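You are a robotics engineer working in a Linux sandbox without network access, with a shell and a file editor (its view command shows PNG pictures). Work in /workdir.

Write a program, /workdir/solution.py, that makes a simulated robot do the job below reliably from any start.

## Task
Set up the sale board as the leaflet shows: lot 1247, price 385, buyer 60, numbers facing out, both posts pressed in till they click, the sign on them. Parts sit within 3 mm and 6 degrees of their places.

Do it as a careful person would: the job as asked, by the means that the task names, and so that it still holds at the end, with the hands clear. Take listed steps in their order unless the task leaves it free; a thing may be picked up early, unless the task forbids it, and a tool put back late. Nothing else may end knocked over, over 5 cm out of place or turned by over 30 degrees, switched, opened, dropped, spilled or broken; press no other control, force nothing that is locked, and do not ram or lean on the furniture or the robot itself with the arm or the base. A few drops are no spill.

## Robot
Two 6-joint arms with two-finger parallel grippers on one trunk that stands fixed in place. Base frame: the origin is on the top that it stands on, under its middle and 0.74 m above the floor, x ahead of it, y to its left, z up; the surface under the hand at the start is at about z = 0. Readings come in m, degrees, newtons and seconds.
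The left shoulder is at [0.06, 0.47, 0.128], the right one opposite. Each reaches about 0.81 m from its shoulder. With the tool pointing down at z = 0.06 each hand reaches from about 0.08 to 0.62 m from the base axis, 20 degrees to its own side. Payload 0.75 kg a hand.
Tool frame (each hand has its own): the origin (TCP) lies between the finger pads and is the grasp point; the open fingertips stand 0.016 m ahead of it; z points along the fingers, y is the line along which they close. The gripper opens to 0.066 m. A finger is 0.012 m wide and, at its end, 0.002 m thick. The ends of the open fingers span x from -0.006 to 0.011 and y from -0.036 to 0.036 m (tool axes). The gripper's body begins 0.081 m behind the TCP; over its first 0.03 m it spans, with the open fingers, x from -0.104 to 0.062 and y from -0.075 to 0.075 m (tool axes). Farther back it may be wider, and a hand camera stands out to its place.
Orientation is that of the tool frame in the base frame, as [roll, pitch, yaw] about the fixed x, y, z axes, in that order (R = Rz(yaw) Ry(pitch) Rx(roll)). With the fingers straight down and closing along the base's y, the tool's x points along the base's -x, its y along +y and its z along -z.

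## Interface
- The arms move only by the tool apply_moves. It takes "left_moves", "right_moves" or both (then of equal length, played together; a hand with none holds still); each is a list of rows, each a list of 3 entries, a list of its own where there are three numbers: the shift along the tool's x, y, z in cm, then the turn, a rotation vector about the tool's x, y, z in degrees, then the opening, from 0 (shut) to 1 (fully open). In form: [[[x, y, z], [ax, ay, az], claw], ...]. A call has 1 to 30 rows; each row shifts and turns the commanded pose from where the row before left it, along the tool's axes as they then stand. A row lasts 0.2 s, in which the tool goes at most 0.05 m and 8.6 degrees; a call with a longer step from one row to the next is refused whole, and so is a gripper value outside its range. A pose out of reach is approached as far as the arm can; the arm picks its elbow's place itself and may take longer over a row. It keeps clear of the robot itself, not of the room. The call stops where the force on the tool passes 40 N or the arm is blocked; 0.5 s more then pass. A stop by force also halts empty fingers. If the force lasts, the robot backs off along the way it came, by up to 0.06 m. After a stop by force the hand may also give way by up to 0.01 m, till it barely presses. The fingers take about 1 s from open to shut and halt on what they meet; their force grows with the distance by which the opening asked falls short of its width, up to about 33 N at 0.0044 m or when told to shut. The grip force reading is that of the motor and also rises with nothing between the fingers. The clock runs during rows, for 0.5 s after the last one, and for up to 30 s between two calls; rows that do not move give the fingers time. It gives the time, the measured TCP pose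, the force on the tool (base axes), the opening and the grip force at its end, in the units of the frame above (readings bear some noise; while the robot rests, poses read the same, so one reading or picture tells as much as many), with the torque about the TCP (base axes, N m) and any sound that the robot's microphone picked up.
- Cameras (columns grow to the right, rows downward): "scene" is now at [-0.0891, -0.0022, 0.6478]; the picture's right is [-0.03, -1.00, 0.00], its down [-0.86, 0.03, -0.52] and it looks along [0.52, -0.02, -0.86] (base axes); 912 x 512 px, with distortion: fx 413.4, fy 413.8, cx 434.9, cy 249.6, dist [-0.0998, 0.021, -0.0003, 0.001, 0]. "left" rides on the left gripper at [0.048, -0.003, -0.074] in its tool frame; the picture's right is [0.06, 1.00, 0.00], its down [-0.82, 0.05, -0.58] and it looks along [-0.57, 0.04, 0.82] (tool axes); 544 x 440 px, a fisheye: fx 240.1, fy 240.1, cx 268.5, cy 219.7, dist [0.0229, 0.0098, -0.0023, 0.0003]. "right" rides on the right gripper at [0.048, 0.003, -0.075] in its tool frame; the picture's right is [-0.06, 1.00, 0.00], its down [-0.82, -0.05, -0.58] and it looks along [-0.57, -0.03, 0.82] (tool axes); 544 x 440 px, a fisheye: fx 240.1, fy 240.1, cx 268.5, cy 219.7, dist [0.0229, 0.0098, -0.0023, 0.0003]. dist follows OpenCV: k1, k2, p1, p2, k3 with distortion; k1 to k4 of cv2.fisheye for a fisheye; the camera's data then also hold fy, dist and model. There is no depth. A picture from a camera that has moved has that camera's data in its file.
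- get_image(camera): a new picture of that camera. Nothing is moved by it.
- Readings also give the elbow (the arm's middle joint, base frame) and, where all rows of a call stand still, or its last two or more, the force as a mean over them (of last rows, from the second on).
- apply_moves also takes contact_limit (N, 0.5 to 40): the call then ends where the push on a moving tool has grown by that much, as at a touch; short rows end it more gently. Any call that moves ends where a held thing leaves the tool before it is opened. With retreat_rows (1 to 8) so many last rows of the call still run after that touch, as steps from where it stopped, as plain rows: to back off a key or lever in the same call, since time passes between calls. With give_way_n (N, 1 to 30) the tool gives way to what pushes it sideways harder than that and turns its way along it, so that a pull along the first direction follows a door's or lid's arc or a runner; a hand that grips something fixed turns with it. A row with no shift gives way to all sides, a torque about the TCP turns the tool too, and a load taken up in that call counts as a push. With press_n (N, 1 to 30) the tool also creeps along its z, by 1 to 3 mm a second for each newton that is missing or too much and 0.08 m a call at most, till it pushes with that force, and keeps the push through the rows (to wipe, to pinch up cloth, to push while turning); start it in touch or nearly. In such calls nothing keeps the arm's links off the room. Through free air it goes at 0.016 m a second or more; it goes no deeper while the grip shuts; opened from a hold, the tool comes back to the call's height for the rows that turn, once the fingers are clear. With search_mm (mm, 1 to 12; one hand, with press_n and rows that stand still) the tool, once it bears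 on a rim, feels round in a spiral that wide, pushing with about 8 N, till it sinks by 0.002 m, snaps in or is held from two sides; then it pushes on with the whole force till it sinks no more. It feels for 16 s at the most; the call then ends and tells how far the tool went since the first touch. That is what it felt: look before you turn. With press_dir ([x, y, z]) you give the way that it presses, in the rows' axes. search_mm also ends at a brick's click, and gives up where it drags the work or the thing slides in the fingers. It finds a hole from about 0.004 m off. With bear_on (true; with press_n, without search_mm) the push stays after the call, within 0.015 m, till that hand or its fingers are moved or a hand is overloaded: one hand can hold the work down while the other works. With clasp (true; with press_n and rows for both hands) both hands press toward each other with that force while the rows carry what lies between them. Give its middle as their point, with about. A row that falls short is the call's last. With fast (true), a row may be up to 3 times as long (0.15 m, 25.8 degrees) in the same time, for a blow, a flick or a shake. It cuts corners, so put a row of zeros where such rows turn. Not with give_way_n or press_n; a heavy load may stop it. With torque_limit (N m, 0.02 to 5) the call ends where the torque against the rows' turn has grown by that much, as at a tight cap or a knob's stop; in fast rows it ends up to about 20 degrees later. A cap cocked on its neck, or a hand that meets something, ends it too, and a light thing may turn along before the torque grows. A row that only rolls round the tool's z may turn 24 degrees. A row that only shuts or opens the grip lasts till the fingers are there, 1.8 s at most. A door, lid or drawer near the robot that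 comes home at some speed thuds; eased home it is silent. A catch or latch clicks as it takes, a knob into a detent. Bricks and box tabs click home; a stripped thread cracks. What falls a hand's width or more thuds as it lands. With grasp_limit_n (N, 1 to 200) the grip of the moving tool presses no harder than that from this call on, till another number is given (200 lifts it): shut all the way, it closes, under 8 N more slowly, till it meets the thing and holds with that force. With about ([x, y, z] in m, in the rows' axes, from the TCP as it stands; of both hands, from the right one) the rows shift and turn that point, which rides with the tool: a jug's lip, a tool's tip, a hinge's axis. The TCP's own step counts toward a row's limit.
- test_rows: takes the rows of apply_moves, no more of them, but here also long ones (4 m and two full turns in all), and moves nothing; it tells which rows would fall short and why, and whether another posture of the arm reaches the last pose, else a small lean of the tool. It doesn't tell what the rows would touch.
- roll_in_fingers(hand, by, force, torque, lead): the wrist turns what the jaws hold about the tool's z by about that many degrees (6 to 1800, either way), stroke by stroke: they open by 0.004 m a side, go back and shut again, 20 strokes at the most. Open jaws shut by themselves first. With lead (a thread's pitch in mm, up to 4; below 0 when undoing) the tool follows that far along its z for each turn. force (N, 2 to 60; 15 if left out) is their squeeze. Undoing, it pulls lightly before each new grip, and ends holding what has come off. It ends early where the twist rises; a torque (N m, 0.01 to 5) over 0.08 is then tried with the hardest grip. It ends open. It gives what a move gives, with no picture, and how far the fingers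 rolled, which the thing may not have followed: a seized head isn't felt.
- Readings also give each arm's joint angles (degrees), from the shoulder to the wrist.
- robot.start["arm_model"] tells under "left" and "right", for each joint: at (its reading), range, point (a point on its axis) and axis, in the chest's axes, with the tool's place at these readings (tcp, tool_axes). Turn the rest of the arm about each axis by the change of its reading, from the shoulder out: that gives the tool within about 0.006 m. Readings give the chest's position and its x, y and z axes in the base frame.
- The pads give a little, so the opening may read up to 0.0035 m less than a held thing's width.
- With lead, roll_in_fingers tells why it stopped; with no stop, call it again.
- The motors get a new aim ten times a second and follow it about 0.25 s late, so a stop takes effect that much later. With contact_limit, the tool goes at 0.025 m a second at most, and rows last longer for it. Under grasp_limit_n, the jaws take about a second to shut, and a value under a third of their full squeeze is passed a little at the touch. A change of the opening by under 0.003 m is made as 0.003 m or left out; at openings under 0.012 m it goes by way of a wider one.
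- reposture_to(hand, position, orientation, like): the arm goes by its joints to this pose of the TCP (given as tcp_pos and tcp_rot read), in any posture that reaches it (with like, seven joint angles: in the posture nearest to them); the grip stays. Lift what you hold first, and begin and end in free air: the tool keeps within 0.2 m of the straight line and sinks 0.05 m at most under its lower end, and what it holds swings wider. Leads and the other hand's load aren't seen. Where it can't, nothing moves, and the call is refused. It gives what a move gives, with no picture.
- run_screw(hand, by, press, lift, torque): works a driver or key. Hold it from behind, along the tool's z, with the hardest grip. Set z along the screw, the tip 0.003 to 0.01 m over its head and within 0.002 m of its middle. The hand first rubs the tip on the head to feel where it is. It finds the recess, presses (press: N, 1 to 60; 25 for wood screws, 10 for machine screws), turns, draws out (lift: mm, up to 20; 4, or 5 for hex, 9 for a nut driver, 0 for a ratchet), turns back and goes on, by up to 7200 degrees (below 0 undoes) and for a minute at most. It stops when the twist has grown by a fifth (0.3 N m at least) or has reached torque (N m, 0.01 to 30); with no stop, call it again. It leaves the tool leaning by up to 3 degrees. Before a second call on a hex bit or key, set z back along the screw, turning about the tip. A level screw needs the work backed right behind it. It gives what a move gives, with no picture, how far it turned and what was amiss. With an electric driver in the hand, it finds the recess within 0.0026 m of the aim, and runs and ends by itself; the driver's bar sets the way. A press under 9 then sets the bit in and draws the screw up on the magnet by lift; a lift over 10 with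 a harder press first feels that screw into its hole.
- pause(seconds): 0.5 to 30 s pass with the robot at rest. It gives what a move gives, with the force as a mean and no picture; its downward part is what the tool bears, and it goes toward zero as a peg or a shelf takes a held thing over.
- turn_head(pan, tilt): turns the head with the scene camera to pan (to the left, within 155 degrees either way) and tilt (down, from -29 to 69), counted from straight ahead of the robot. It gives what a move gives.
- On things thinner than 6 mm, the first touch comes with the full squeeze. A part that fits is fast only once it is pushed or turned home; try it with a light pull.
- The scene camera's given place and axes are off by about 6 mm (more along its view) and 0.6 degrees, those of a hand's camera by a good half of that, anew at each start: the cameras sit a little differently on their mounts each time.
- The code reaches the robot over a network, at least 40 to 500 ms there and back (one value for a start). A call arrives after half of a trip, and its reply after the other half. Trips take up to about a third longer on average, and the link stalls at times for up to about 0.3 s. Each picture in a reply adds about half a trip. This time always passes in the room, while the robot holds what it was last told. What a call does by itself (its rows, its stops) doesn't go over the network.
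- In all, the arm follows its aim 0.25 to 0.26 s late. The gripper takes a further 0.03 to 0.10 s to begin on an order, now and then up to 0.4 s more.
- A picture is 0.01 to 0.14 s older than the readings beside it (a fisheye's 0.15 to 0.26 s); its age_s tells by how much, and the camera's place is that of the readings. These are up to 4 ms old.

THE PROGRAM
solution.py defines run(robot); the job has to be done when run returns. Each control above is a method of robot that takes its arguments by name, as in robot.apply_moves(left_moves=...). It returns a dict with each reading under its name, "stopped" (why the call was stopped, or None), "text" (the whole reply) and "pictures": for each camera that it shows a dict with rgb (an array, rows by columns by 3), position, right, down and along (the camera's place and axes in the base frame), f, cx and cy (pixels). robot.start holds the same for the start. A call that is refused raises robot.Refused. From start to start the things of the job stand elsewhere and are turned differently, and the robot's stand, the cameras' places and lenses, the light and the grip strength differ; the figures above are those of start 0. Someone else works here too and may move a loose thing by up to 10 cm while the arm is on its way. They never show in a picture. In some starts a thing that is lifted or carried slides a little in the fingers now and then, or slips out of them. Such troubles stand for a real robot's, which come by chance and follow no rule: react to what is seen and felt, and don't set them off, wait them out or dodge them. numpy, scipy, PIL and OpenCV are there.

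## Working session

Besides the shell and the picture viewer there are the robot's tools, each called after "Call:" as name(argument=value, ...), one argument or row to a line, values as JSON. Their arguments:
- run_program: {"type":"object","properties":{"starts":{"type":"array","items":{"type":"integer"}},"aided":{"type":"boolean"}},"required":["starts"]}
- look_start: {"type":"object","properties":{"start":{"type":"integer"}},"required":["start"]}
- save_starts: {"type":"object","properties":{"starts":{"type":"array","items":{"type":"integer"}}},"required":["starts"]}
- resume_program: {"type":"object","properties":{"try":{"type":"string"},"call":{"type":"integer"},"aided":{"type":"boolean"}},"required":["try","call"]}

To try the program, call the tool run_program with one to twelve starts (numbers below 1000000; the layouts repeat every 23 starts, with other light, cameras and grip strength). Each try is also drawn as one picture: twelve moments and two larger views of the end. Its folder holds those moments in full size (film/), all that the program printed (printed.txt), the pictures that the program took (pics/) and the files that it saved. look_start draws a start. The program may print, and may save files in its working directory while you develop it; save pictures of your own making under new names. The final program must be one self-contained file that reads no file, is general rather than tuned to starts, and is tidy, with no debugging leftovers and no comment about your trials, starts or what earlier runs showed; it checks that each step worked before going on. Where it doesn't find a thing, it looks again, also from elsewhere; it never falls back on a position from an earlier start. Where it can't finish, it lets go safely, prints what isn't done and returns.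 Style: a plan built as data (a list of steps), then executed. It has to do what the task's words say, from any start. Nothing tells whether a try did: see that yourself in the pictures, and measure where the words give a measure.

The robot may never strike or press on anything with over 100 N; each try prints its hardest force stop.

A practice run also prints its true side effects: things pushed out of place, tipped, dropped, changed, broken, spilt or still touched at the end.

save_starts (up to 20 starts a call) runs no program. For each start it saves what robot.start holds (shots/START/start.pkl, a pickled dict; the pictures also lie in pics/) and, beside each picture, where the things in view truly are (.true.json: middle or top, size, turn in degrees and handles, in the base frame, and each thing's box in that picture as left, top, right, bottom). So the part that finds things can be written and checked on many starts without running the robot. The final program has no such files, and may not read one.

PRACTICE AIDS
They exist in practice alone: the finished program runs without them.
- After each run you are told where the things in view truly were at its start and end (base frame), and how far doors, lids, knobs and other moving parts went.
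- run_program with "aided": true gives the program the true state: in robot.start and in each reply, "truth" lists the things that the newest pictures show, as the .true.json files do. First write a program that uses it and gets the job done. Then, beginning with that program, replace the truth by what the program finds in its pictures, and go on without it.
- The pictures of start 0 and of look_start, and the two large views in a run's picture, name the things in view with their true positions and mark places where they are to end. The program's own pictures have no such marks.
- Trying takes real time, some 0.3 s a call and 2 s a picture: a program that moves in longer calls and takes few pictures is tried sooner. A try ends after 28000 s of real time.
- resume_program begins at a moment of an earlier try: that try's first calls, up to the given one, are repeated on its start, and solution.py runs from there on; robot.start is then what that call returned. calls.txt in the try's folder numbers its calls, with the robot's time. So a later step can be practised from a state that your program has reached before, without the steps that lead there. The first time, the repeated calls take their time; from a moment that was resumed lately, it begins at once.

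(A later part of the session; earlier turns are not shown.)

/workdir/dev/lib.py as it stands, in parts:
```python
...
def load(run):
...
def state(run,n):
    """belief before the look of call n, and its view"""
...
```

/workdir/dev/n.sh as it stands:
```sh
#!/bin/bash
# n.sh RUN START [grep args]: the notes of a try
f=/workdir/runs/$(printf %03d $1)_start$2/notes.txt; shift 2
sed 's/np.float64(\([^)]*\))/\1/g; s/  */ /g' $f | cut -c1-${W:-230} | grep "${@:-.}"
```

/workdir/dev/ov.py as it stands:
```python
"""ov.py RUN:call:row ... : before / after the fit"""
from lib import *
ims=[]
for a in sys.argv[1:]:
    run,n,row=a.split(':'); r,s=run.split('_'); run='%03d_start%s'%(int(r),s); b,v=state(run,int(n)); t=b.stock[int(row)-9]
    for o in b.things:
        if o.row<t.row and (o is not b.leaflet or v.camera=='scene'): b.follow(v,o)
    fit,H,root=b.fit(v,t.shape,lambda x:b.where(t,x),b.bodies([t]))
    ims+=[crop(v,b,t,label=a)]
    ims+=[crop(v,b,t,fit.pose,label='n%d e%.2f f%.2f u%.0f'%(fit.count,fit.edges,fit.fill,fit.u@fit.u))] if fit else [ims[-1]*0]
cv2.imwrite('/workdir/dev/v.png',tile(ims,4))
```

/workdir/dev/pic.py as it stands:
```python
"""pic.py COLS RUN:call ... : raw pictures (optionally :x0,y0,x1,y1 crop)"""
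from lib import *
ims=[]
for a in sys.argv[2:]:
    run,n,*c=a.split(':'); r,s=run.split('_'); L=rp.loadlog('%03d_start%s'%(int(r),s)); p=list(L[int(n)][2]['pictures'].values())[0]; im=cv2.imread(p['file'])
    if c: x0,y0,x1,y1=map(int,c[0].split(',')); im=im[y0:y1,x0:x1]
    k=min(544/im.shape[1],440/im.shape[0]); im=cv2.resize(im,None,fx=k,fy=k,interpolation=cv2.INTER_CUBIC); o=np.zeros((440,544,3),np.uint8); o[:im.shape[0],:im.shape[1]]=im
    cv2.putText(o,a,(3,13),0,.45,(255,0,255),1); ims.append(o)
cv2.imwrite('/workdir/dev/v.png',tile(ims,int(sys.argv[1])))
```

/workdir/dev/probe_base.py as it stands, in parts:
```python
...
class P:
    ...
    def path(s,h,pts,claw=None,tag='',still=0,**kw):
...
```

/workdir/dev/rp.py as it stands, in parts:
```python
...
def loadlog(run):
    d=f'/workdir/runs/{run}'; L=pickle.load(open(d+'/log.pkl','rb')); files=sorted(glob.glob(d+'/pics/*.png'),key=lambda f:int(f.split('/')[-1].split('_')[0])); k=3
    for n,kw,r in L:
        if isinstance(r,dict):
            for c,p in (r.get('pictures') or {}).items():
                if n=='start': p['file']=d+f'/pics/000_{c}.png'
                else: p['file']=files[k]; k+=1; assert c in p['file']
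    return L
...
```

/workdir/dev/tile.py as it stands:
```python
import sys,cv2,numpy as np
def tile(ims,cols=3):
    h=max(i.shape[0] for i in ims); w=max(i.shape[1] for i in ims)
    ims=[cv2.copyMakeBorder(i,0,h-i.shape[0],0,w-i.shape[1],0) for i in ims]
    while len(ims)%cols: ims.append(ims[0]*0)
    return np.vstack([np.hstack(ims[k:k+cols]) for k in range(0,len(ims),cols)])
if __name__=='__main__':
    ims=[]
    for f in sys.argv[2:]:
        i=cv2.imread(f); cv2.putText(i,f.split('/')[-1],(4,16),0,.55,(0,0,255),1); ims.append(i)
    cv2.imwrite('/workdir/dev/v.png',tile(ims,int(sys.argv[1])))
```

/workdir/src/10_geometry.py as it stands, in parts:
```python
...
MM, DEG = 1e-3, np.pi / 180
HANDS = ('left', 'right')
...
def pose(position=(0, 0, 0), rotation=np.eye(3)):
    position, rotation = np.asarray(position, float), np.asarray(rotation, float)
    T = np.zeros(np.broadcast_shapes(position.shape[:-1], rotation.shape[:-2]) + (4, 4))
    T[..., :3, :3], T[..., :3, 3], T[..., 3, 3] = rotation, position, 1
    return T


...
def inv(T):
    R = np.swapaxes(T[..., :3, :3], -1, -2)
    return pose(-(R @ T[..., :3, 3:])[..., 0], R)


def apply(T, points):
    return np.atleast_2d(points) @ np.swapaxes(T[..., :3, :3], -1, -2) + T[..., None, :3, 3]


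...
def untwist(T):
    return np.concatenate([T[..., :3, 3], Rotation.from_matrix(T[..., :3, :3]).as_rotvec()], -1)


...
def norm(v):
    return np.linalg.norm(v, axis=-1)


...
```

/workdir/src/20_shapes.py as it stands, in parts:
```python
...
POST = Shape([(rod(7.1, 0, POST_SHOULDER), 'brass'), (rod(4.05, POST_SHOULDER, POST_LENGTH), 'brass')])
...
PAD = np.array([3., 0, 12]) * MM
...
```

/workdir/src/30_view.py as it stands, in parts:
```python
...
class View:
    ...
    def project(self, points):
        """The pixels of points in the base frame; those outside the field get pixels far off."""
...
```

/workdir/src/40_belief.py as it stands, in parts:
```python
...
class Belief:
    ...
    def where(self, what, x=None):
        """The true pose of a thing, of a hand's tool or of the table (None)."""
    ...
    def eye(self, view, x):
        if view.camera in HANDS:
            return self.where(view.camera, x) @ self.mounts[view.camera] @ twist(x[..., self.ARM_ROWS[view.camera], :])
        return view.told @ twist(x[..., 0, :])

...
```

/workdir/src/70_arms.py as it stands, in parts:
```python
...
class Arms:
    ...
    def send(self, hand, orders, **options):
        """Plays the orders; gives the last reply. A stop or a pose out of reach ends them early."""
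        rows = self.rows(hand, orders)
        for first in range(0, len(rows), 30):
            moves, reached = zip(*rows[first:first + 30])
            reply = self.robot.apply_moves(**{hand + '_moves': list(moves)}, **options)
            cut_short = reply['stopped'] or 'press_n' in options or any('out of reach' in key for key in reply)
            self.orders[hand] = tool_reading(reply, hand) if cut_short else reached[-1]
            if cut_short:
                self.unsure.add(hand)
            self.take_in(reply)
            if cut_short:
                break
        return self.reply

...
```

View /workdir/dev/v.png

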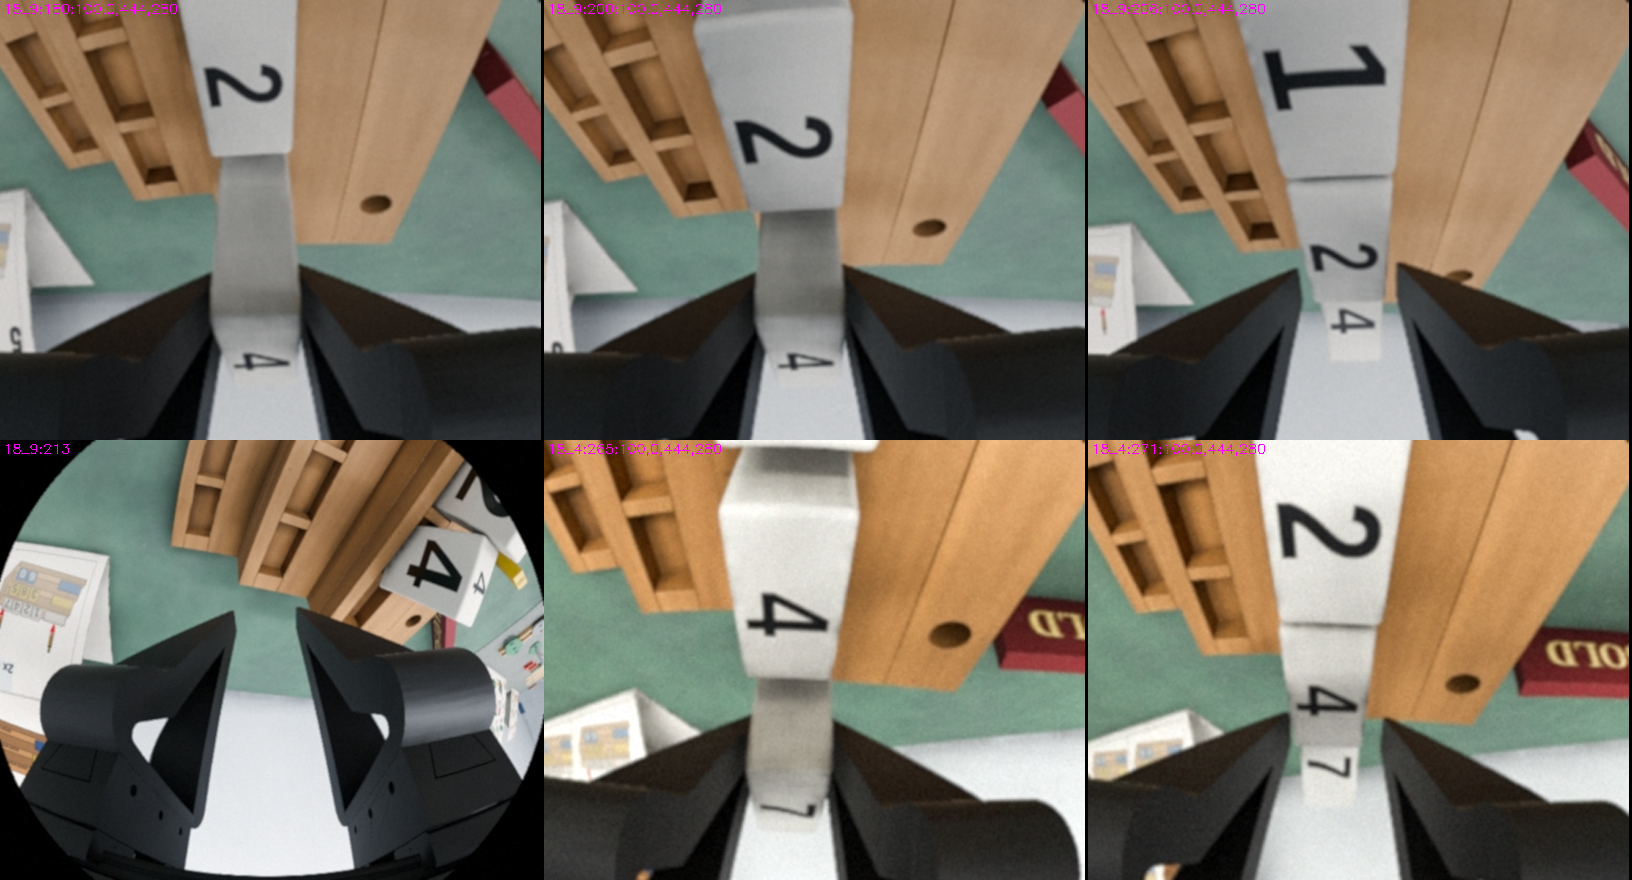

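```bash
cd /workdir/dev; cat > ih.py <<'E'
"""ih.py RUN row from to: the thing's pose relative to the hand over the looks"""
from lib import *
r,s=sys.argv[1].split('_'); run='%03d_start%s'%(int(r),s); row,a,z=map(int,sys.argv[2:5]); first=None
for n,cam,x,hands,things in pickle.load(open(f'/workdir/runs/{run}/snaps.pkl','rb')):
    if a<=n<=z:
        for kind,rw,T,seen,parent in things:
            if rw==row:
                tilt=T[:2,2]/DEG
                if parent in HANDS:
                    R=pose(-PAD)@inv(hands[parent])@T
                    if first is None: first=R
                    print(n,cam,seen,'in hand',untwist(R@inv(first))*np.repeat([1000,1/DEG],3),'tilt',tilt)
                else: print(n,cam,seen,parent,T[:3,3]/MM,'tilt',tilt)
E
python ih.py 18_9 15 169 206;python ih.py 18_4 15 250 272; OMP_NUM_THREADS=1 python ov.py 18_9:171:15 18_9:176:15 18_9:178:15 18_9:180:15 18_4:258:15 18_4:260:15
```

```text
169 right True None [ 304.73 -145.71    0.01] tilt [0.04 0.05]
171 right True None [ 304.57 -145.74    0.01] tilt [0.05 0.04]
176 right True in hand [ 0. -0.  0.  0.  0.  0.] tilt [ -5.18 -13.02]
178 right True in hand [ 2.29 -0.17  1.91  0.12 10.04  0.03] tilt [10.13  1.51]
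180 right True in hand [ 2.87 -0.16  0.75  0.25 11.21 -0.11] tilt [1.43 0.27]
185 right True in hand [ 2.87 -0.17  0.76  0.26 11.24 -0.12] tilt [ 0.5  -0.48]
190 right True in hand [ 2.86 -0.17  0.77  0.26 11.24 -0.11] tilt [ 0.03 -0.28]
195 right True in hand [ 2.85 -0.18  0.78  0.26 11.26 -0.13] tilt [0.83 0.63]
200 right True in hand [ 2.83 -0.18  0.82  0.26 11.27 -0.13] tilt [ 0.28 -0.06]
206 right False board [375.61  40.9   82.53] tilt [-0.42  0.86]
251 left True None [ 351.98 -138.11   -0.  ] tilt [0.   0.01]
254 left True None [ 352.02 -138.13   -0.01] tilt [-0.01  0.01]
258 left True in hand [-0. -0. -0.  0.  0.  0.] tilt [ 1.84 -2.67]
260 left True in hand [ 2.37  0.22  2.22  0.05  7.2  -0.32] tilt [ 6.86 -3.38]
262 left True in hand [ 2.27  0.26  2.38 -0.03  7.09 -0.5 ] tilt [ 0.03 -0.18]
265 left True in hand [ 2.38  0.32  2.2  -0.19  7.15 -0.68] tilt [ 0.02 -0.19]
271 left False board [405.23  43.89  81.02] tilt [-0.57  0.18]
```

View /workdir/dev/v.png

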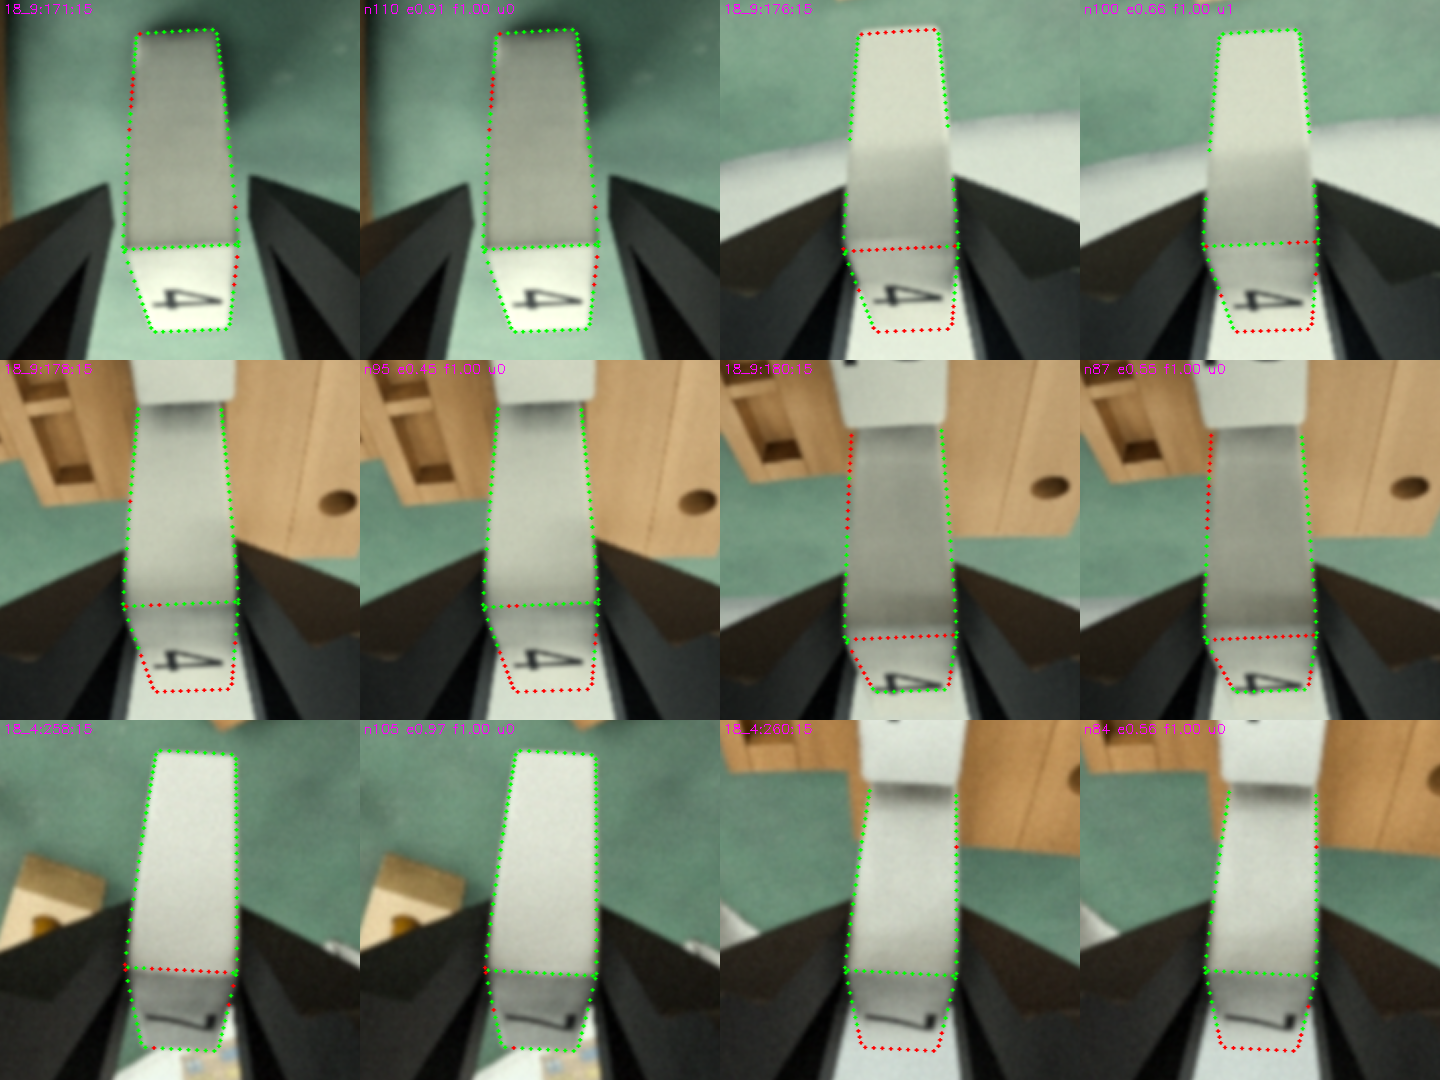

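```bash
cd /workdir/dev; W=190 ./n.sh 18 5 | awk '/left post/{f=1} f' | head -34; echo; for s in 0 1 2 3 6 7 8 10 11; do echo -n "$s: "; W=100 ./n.sh 18 $s | awk '/left post/{f=1} /= the sign/{exit} f' | grep "entered\|felt\|snap\|TROUB\|lowered\|pressed" | sed 's/^\[\([0-9]*\) t=[0-9.]*\]/\1/; s/apply_moves//; s/lowered to \([-0-9.]*\) \([0-9.]*\).*/low \1@\2/; s/pressed \([0-9]*\).*/pr\1/; s/TROUBLE.*/TR/; s/{.heard.: //' | tr '\n' ';'; echo; done
```

```text
[284 t=552.1] ===== the left post
[284 t=552.1] plan 7.7 [(0, 'r', 66, 2.7), (20, 'r', 66, 5.0)]
[284 t=552.1] plan 7.7 [(0, 'r', 66, 2.7), (20, 'r', 66, 5.0)]
[284 t=552.1] plan 7.8 [(0, 'r', 66, 2.7), (20, 'r', 66, 5.1)]
[284 t=552.1] plan 7.8 [(0, 'r', 66, 2.7), (20, 'r', 66, 5.1)]
[286 t=561.4] home 0 [-1.32 0.7 -0.31] 1.57
[286 t=561.4] home 0 [-22.91 28.82 -31.16] 38.1
[288 t=563.6] home 1 [-0.54 0. -0.49] 0.63
[289 t=565.3] shut post 12.8 for 14.0
[290 t=567.0] plan 4.5 [(0, 'r', 208, 2.6), (20, 'r', 208, 4.5)]
[295 t=580.5] home 0 [ 0.86 -4.04 2.72] 4.59
[295 t=580.5] home 0 [ 0.86 -4.04 -5.28] 4.81
[300 t=585.5] home 1 [-0.17 -1.84 -2.05] 2.38
[305 t=591.3] home 2 [-1.42 -1.52 1.49] 2.15
[310 t=596.8] home 3 [-2.86 -0.88 -2.22] 3.64
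[314 t=600.6] home 4 [-0.42 -0.25 0.27] 0.65
[315 t=602.7] entered 2.4 [0.1 0.3]
[316 t=622.5] felt 27.9 : [0.0014, 0.0021, -0.0023]
ch
[317 t=623.6] lowered to -3.0 3 [ 1. -3. 7.]
[320 t=626.7] put post [-1.51 -6.22 0.2 -3.22 0.96 0.25]
[323 t=634.6] ===== the left post
[323 t=634.6] plan 19.4 [(0, 'r', 67, 2.8), (102, 'r', 67, 2.0), (102, 'r', 18, 3.0), (24, 'r', 18, 4.6)]
[323 t=634.6] plan 19.3 [(0, 'r', 67, 2.8), (601, 'r', 67, 2.0), (601, 'r', 54, 3.0), (21, 'r', 54, 4.6)]
[323 t=634.6] plan 7.8 [(0, 'r', 66, 2.8), (20, 'r', 66, 5.1)]
[323 t=634.6] plan 7.8 [(0, 'r', 66, 2.8), (20, 'r', 66, 5.1)]
[325 t=649.4] home 0 [-1.3 0.66 0.8 ] 1.69
[325 t=649.4] home 0 [-22.93 29.3 -29.56] 38.47
[327 t=651.7] home 1 [ 0.4 0.05 -0.02] 0.54
[328 t=653.2] shut post 12.8 for 14.0
[329 t=654.9] plan 4.7 [(0, 'r', 208, 2.6), (20, 'r', 208, 4.7)]
[333 t=670.3] apply_moves {'heard': 'snap'}
[334 t=670.3] miss right post 13 [(45, 0.63, 1.0, 1), (41, 0.94, 1.0, 0)]
[334 t=670.3] home 0 [ -4.25 -0.77 -54.76] 17.53

0: 301 entered 1.1 [-0. 0.6];302 felt 8.6 : [0.0012, 0.0058, -0.0076];303 TR;318 entered 2.6 [ 0.1 -0.8];319 felt 5.4 : [-0.0027, -0.004, -0.0032];320 TR;348 entered 2.5 [-0.8 -2.4];349 felt 26.0 : [-0.0025, -0.0024, -0.0009];350 low -0.6@3;364  'snap'};364 pr12;386 entered 5.5 [ 0.6 -0.1];387 low 1.3@3;398  'snap'};398 pr12;
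1: 281 entered 3.0 [ 0.9 -0.9];282 felt 9.4 : [0.001, 0.0057, -0.0071];283 TR;292 low -2.8@1.5;324 entered 6.4 [-0.6 0.4];325 low 0.4@3;337 pr12;338  'snap'};338 pr20;358 entered 7.3 [-0.7 -0.1];359 low 0.9@3;370 pr12;371  'snap'};371 pr20;
2: 390 entered 1.7 [1.2 0.7];391 felt 27.3 : [0.0014, 0.0014, -0.0033];392 low -2.2@3;405  'snap'};405 pr12;440 entered 4.8 [0.1 1.8];441 low 1.0@3;453  'snap'};453 pr12;
3: 312 entered 7.2 [-0.5 -1.1];313 low 0.9@3;324  'snap'};324 pr12;348 entered 7.0 [0.5 0.1];349 low -0.7@3;361  'snap'};361 pr12;
6: 438 entered 7.7 [ 0.7 -0.7];439 low 0.7@3;451  'snap'};451 pr12;480 entered 2.7 [ 0. -0.9];481 felt 28.7 : [0.0013, 0.0013, -0.0036];482 low -3.7@3;496  'snap'};496 pr12;
7: 307 entered 7.2 [ 0.5 -0.2];308 low 3.4@3;309 low 0.1@9;323 pr12;324  'snap'};324 pr20;357 entered 2.8 [-1.5 -1.2];358 felt 25.3 : [0.0004, 0.0002, -0.0225];359 low -0.3@3;372  'snap'};372 pr12;
8: 340 low -1.0@1.5;380 entered 2.5 [1.6 0.2];381 felt 9.8 : [-0.0056, -0.0001, -0.0072];382 TR;404 entered 2.4 [ 0.4 -0.3];405 felt 11.4 : [0.0136, 0.0108, -0.0089];406 TR;424 entered 6.1 [-1.1 0.1];425 low 0.2@3;452 entered 7.4 [-0.4 -0.3];453 low 1.7@3;465  'snap'};465 pr12;499 entered 7.2 [-0.2 -1. ];500 low -0.0@3;514 pr12;515  'snap'};515 pr20;
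10: 402 entered 2.7 [ 0.6 -0. ];403 felt 26.2 : [0.0, -0.0017, -0.0236];404 low -0.8@3;438 entered 3.4 [0.6 0. ];439 felt 26.9 : [-0.0005, -0.0022, -0.0236];440 low 2.4@3;441 low -1.8@9;477 entered 4.3 [-0.7 -1.7];478 low -2.7@3;510 entered 3.2 [ 0. -0.2];511 felt 27.2 : [-0.0009, 0.0, -0.0226];512 low -0.3@3;528  'snap'};528 pr12;560 entered 2.7 [ 0.3 -0.7];561 felt 26.1 : [0.0025, 0.001, -0.0242];562 low -0.4@3;577  'snap'};577 pr12;
11: 294 entered 7.1 [ 0.7 -0.7];295 low 1.2@3;306  'snap'};306 pr12;339 entered 7.8 [-0.1 0.2];340 low -0.1@3;353  'snap'};353 pr12;
```

```bash
cd /workdir/dev; python - <<'E'
from lib import *
L=rp.loadlog('018_start0')
for n in range(300,295,-1):
    if L[n][0]=='get_image':
        print(n,[t for t in L[n][2]['truth'] if t['name'] in('brass post','stepped board')]); break
E
W=190 ./n.sh 18 5 | awk '/^\[334/{f=1} f' | head -22 | cut -c1-150
```

```text
300 [{'name': 'stepped board', 'centre': [0.318, -0.094, 0.066], 'size': [0.31, 0.2, 0.132], 'yaw': -90.0, 'tilt': 0, 'foot_top_z': [0.0, 0.132]}, {'name': 'brass post', 'centre': [0.401, 0.027, 0.152], 'size': [0.014, 0.014, 0.095], 'yaw': 165.0, 'tilt': 2, 'foot_top_z': [0.104, 0.2]}, {'name': 'brass post', 'centre': [0.427, -0.487, 0.052], 'size': [0.014, 0.014, 0.095], 'yaw': -106.0, 'tilt': 0, 'foot_top_z': [0.004, 0.099]}]
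[334 t=670.3] miss right post 13 [(45, 0.63, 1.0, 1), (41, 0.94, 1.0, 0)]
[334 t=670.3] home 0 [ -4.25 -0.77 -54.76] 17.53
[339 t=678.5] miss right post 14 [(92, 0.3, 0.91, 0), (89, 1.0, 0.86, 2)]
[339 t=678.5] home 1 [ -7.2 -1.78 -55.69] 18.75
[344 t=686.7] miss right post 14 [(89, 0.17, 0.84, 0), (86, 1.0, 0.81, 4)]
[344 t=686.7] home 2 [ -3.06 1.13 -55.37] 18.0
[349 t=695.6] miss right post 14 [(88, 0.18, 0.81, 0), (74, 1.0, 0.84, 5)]
[349 t=695.6] home 3 [ -2.59 0.48 -56.37] 17.61
[350 t=698.0] apply_moves {'heard': 'thud'}
[354 t=703.1] miss right post 14 [(46, 0.0, 0.17, 0), (16, 0.39, 0.4, 19)]
[354 t=703.1] TROUBLE the post does not show where it should
[355 t=706.1] apply_moves {'stopped': 'stopped in row 7 (right hand): the force on the tool passed its limit at 40 N (the readings are from after the 
[355 t=706.1] TROUBLE the right hand was stopped: stopped in row 7 (right hand): the force on the tool passed its limit at 40 N (the readings are from
[357 t=709.0] apply_moves {'stopped': 'stopped in row 5 (right hand): the force on the tool passed its limit at 40 N (the readings are from after the 
[357 t=709.0] TROUBLE the right hand was stopped: stopped in row 5 (right hand): the force on the tool passed its limit at 40 N (the readings are from
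[359 t=711.9] apply_moves {'stopped': 'stopped in row 5 (right hand): the force on the tool passed its limit at 40 N (the readings are from after the 
[359 t=711.9] TROUBLE the right hand was stopped: stopped in row 5 (right hand): the force on the tool passed its limit at 40 N (the readings are from
[361 t=714.8] apply_moves {'stopped': 'stopped in row 5 (right hand): the force on the tool passed its limit at 40 N (the readings are from after the 
[361 t=714.8] TROUBLE the right hand was stopped: stopped in row 5 (right hand): the force on the tool passed its limit at 40 N (the readings are from
[363 t=717.7] apply_moves {'stopped': 'stopped in row 6 (right hand): the force on the tool passed its limit at 40 N (the readings are from after the 
[363 t=717.7] TROUBLE the right hand was stopped: stopped in row 6 (right hand): the force on the tool passed its limit at 40 N (the readings are from
[365 t=720.5] apply_moves {'stopped': 'stopped in row 5 (right hand): the force on the tool passed its limit at 40 N (the readings are from after the 
```

```bash
cd /workdir/dev; OMP_NUM_THREADS=1 python ov.py 18_5:320:13 18_5:320:9; cp v.png /tmp/a.png; python pic.py 3 18_5:314 18_5:334 18_5:354; python - <<'E'
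import cv2,numpy as np
a=cv2.imread('/tmp/a.png'); b=cv2.imread('/workdir/dev/v.png'); a=cv2.resize(a,(b.shape[1],a.shape[0]*b.shape[1]//a.shape[1])); cv2.imwrite('/workdir/dev/v.png',np.vstack([a,b]))
from lib import *
L=rp.loadlog('018_start5')
for n in (314,320,334,339,354):
    print(n,[(t['centre'],t['yaw'],t['tilt']) for t in L[n][2]['truth'] if t['name'] in('brass post','stepped board')])
for n in (353,355,357,359): print(n,L[n][2]['right_tcp_pos'],L[n][2]['right_wrist_force'],L[n][2]['right_joint angles'],L[n][2]['right_gripper_width'])
E
```

```text
314 [([0.442, 0.035, 0.066], -168.0, 0), ([0.578, -0.021, 0.152], 117.0, 4), ([0.164, -0.332, 0.052], -128.0, 0)]
320 [([0.444, 0.036, 0.066], -167.0, 0), ([0.58, -0.019, 0.122], 117.0, 0), ([0.164, -0.332, 0.052], -128.0, 0)]
334 [([0.444, 0.036, 0.066], -167.0, 0), ([0.58, -0.019, 0.121], 118.0, 0), ([0.583, -0.018, 0.215], 119.0, 5)]
339 [([0.444, 0.036, 0.066], -167.0, 0), ([0.579, -0.019, 0.121], 118.0, 0), ([0.585, -0.018, 0.215], 119.0, 5)]
354 [([0.444, 0.036, 0.066], -167.0, 0), ([0.58, -0.019, 0.121], 118.0, 0), ([0.535, -0.198, 0.01], 93.0, 90)]
353 [0.5549, -0.0073, 0.1678] [-7.8, -9.0, 28.2] [52.0, 38.6, 0.0, 64.0, -60.6, 37.0, 72.4] 0.0069
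355 [0.5532, -0.0126, 0.169] [0.8, 3.0, 1.0] [51.7, 37.5, 0.0, 65.1, -59.1, 37.0, 71.4] 0.0069
357 [0.5518, -0.0167, 0.1693] [0.7, 1.8, 0.7] [51.5, 36.7, 0.0, 66.3, -58.8, 37.0, 71.7] 0.0069
359 [0.5504, -0.0202, 0.1695] [0.4, 1.0, -0.1] [51.4, 36.0, 0.0, 67.2, -58.3, 37.0, 71.7] 0.0069
```

View /workdir/dev/v.png

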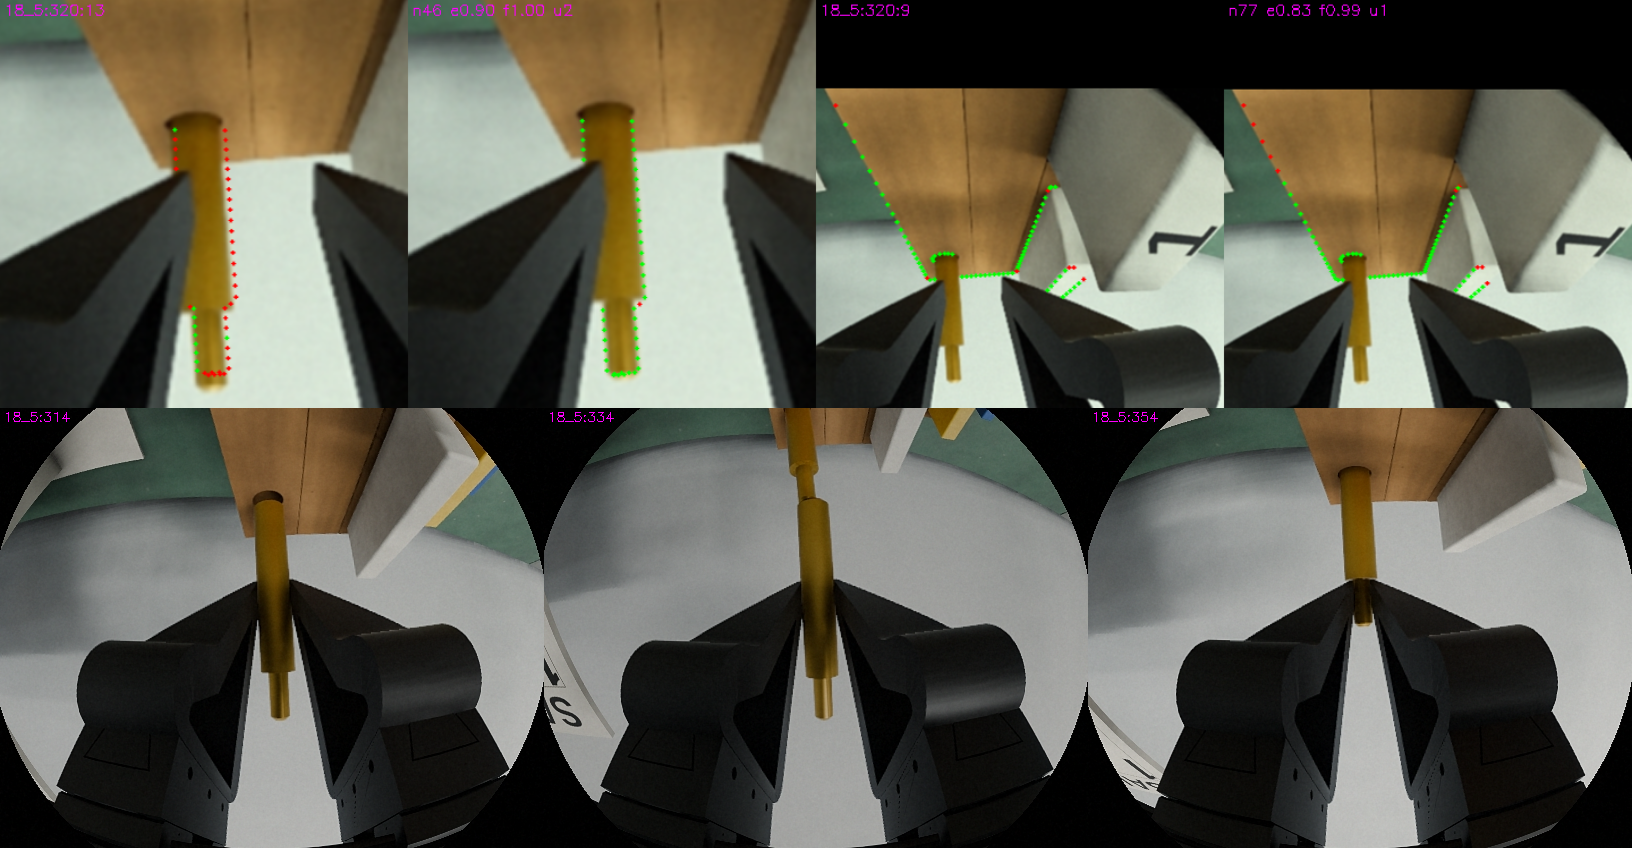

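```bash
cd /workdir/dev; cat > pt.py <<'E'
"""held posts: belief against truth"""
from lib import *
for run in sys.argv[1:]:
    r,s=run.split('_'); run='%03d_start%s'%(int(r),s); L=rp.loadlog(run); out=[]; prev={}
    S=pickle.load(open(f'/workdir/runs/{run}/snaps.pkl','rb'))
    for i,(n,cam,x,hands,things) in enumerate(S):
        for kind,rw,T,seen,parent in things:
            if kind!='post': continue
            if parent in HANDS and cam==parent:
                R=pose(-PAD)@inv(hands[parent])@T; pitch=np.degrees(np.arctan2(R[0,2],-R[2,2]))
                tr=[t for t in L[n][2]['truth'] if t['name']=='brass post']; mid=apply(T,POST.middle)[0]
                t=min(tr,key=lambda t:norm(np.array(t['centre'])-mid)) if tr else None
                if not out or out[-1][0]!=(rw,prev[rw][0]): out.append([(rw,prev[rw][0]),'n%d p0 %.1f:'%(n,prev[rw][1])])
                out[-1].append('%+.1f(%.0f/%s)'%(pitch-prev[rw][1],np.degrees(np.arccos(T[2,2])),t and t['tilt']))
            elif parent not in HANDS and cam in HANDS:
                R=pose(-PAD)@inv(hands[cam])@T; prev[rw]=n,np.degrees(np.arctan2(R[0,2],-R[2,2]))
    for o in out: print(s,*o[1:])
E
python pt.py 18_{0,1,2,3,5,6,7,8,10,11} | cut -c1-150
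```

```text
0 n294 p0 -20.1: +1.7(9/10) +1.8(0/2) +2.0(0/2) -16.8(22/22) -17.0(1/1) -17.1(0/0) -17.1(0/0) -16.3(11/13) -17.6(2/3) -17.8(1/1) -18.2(1/1) -18.4(0/0)
0 n378 p0 0.3: +1.1(1/1) +1.2(0/1) +1.3(0/0)
1 n268 p0 -39.8: +0.6(17/17) +0.6(0/1) +0.7(0/0) +0.7(0/0) -14.0(0/2) -13.9(0/2)
1 n306 p0 0.1: +0.2(14/14) +0.3(1/1) +0.4(0/1) +0.4(0/1) +0.5(0/1)
1 n351 p0 -0.2: +0.2(2/2) +0.5(0/0) +0.5(0/0) +0.5(0/0)
2 n372 p0 -19.9: +1.5(5/7) +1.4(1/2) +1.6(0/2) +1.9(0/2) +2.1(0/2)
2 n420 p0 -0.1: +1.0(5/5) +0.8(0/1) +0.7(0/0) +0.8(0/1) +0.9(1/1) +0.9(0/1)
3 n294 p0 -0.2: -0.0(1/1) -0.4(1/1) -0.3(0/0) -0.3(0/0) -0.2(0/1)
3 n337 p0 -20.0: +1.3(15/14) +1.0(1/2) +1.1(1/1) +1.2(0/1)
5 n293 p0 -49.5: +2.9(18/16) +4.2(1/3) +4.4(0/4) +4.4(0/4) +4.4(1/4) +4.4(0/4)
5 n332 p0 -49.3: +2.1(18/16) -2.2(2/5) -8.3(2/5) -7.7(5/2) -8.3(3/2) -8.3(3/0)
6 n422 p0 -19.8: +2.0(11/11) +1.7(0/1) +1.7(0/1) +1.6(0/1) +1.6(0/1)
6 n464 p0 -29.9: +1.0(14/14) +0.5(1/1) -0.0(1/1) -0.2(0/0) -0.2(0/1)
7 n289 p0 -19.9: +0.5(7/8) -0.2(1/1) -0.4(0/0) -0.5(1/0) -0.6(0/0)
7 n340 p0 0.1: +0.7(1/1) +0.6(0/0) +0.6(0/0) +0.6(0/0) +0.6(0/0) +0.6(0/0)
8 n337 p0 -9.5: +0.7(1/0) +0.6(0/1)
8 n355 p0 -19.9: +0.1(11/12) -3.9(4/0) -3.7(0/3) -3.7(0/3) -3.7(0/3) -3.6(0/4) -3.6(0/3) -13.6(25/23) -14.6(1/2) -15.1(1/3) -15.5(1/3) -15.6(0/4) +23.
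8 n444 p0 0.2: +8.6(7/1) +2.9(6/7) +2.6(1/1) +2.6(0/1)
8 n481 p0 -9.9: +0.9(14/15) +0.5(1/1) +0.6(0/1) +0.5(0/1) +0.5(0/1)
10 n387 p0 -9.9: +1.0(9/9) +1.3(0/1) +1.3(0/1) +1.4(0/1) +1.4(0/1)
10 n420 p0 -8.0: -2.8(1/1) -2.8(0/0) -2.6(0/0) -2.4(0/0) -2.3(0/1)
10 n458 p0 -9.5: -0.9(1/0) -1.1(0/1) -1.1(0/1) -1.1(0/1) -1.1(0/1) -1.1(0/1)
10 n492 p0 -9.7: -0.9(1/1) -0.9(0/0) -0.9(0/0) -0.8(0/0) -0.9(0/0) -0.9(0/0)
10 n542 p0 -39.7: +0.6(14/14) -0.9(2/1) -1.5(1/0) -1.9(1/1) -2.2(0/1)
11 n279 p0 -0.0: +0.1(1/1) +0.3(0/0) +0.5(0/0) +0.6(1/0) +0.7(0/0)
11 n319 p0 -10.1: +0.5(14/13) -2.3(3/1) -2.7(1/2) -2.9(0/2) -2.9(0/3) -1.0(2/3) +0.3(1/1)
```

```bash
cd /workdir/dev; cat > /tmp/z.py <<'E'
import sys; sys.path.insert(0,'/workdir/dev')
from lib import *
ims=[]
for run,n,row in (('018_start5',293,13),('018_start1',268,None),('018_start11',279,None),('018_start6',464,None)):
    b,v=state(run,n); t=b.held; T=b.where(t)
    for z in (0,77,95):
        c=v.project(apply(T,np.array([0,0,z*MM])))[0]; r=12*MM*240/norm(apply(T,np.array([0,0,z*MM]))[0]-v.eye[:3,3]); size=340; k=size/2/r
        M=np.array([[k,0,size/2-k*c[0]],[0,k,size/2-k*c[1]]]); im=cv2.warpAffine(np.clip(v.rgb[:,:,::-1],0,255).astype(np.uint8),M,(size,size),flags=cv2.INTER_CUBIC)
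        a=np.arange(36)*10*DEG
        for rr,zz in ((7,0),(7,77),(4,77),(4,95)):
            for uv in v.project(apply(T,np.c_[rr*np.cos(a),rr*np.sin(a),0*a+zz]*MM)): cv2.circle(im,tuple(np.round((M@[*uv,1])*16).astype(int)),16,(255,0,255),-1,cv2.LINE_AA,4)
        ims.append(im)
cv2.imwrite('/workdir/dev/v.png',tile([ims[i*3+j] for j in range(3) for i in range(4)],4))
E
python /tmp/z.py
```

```text
(no output)
```

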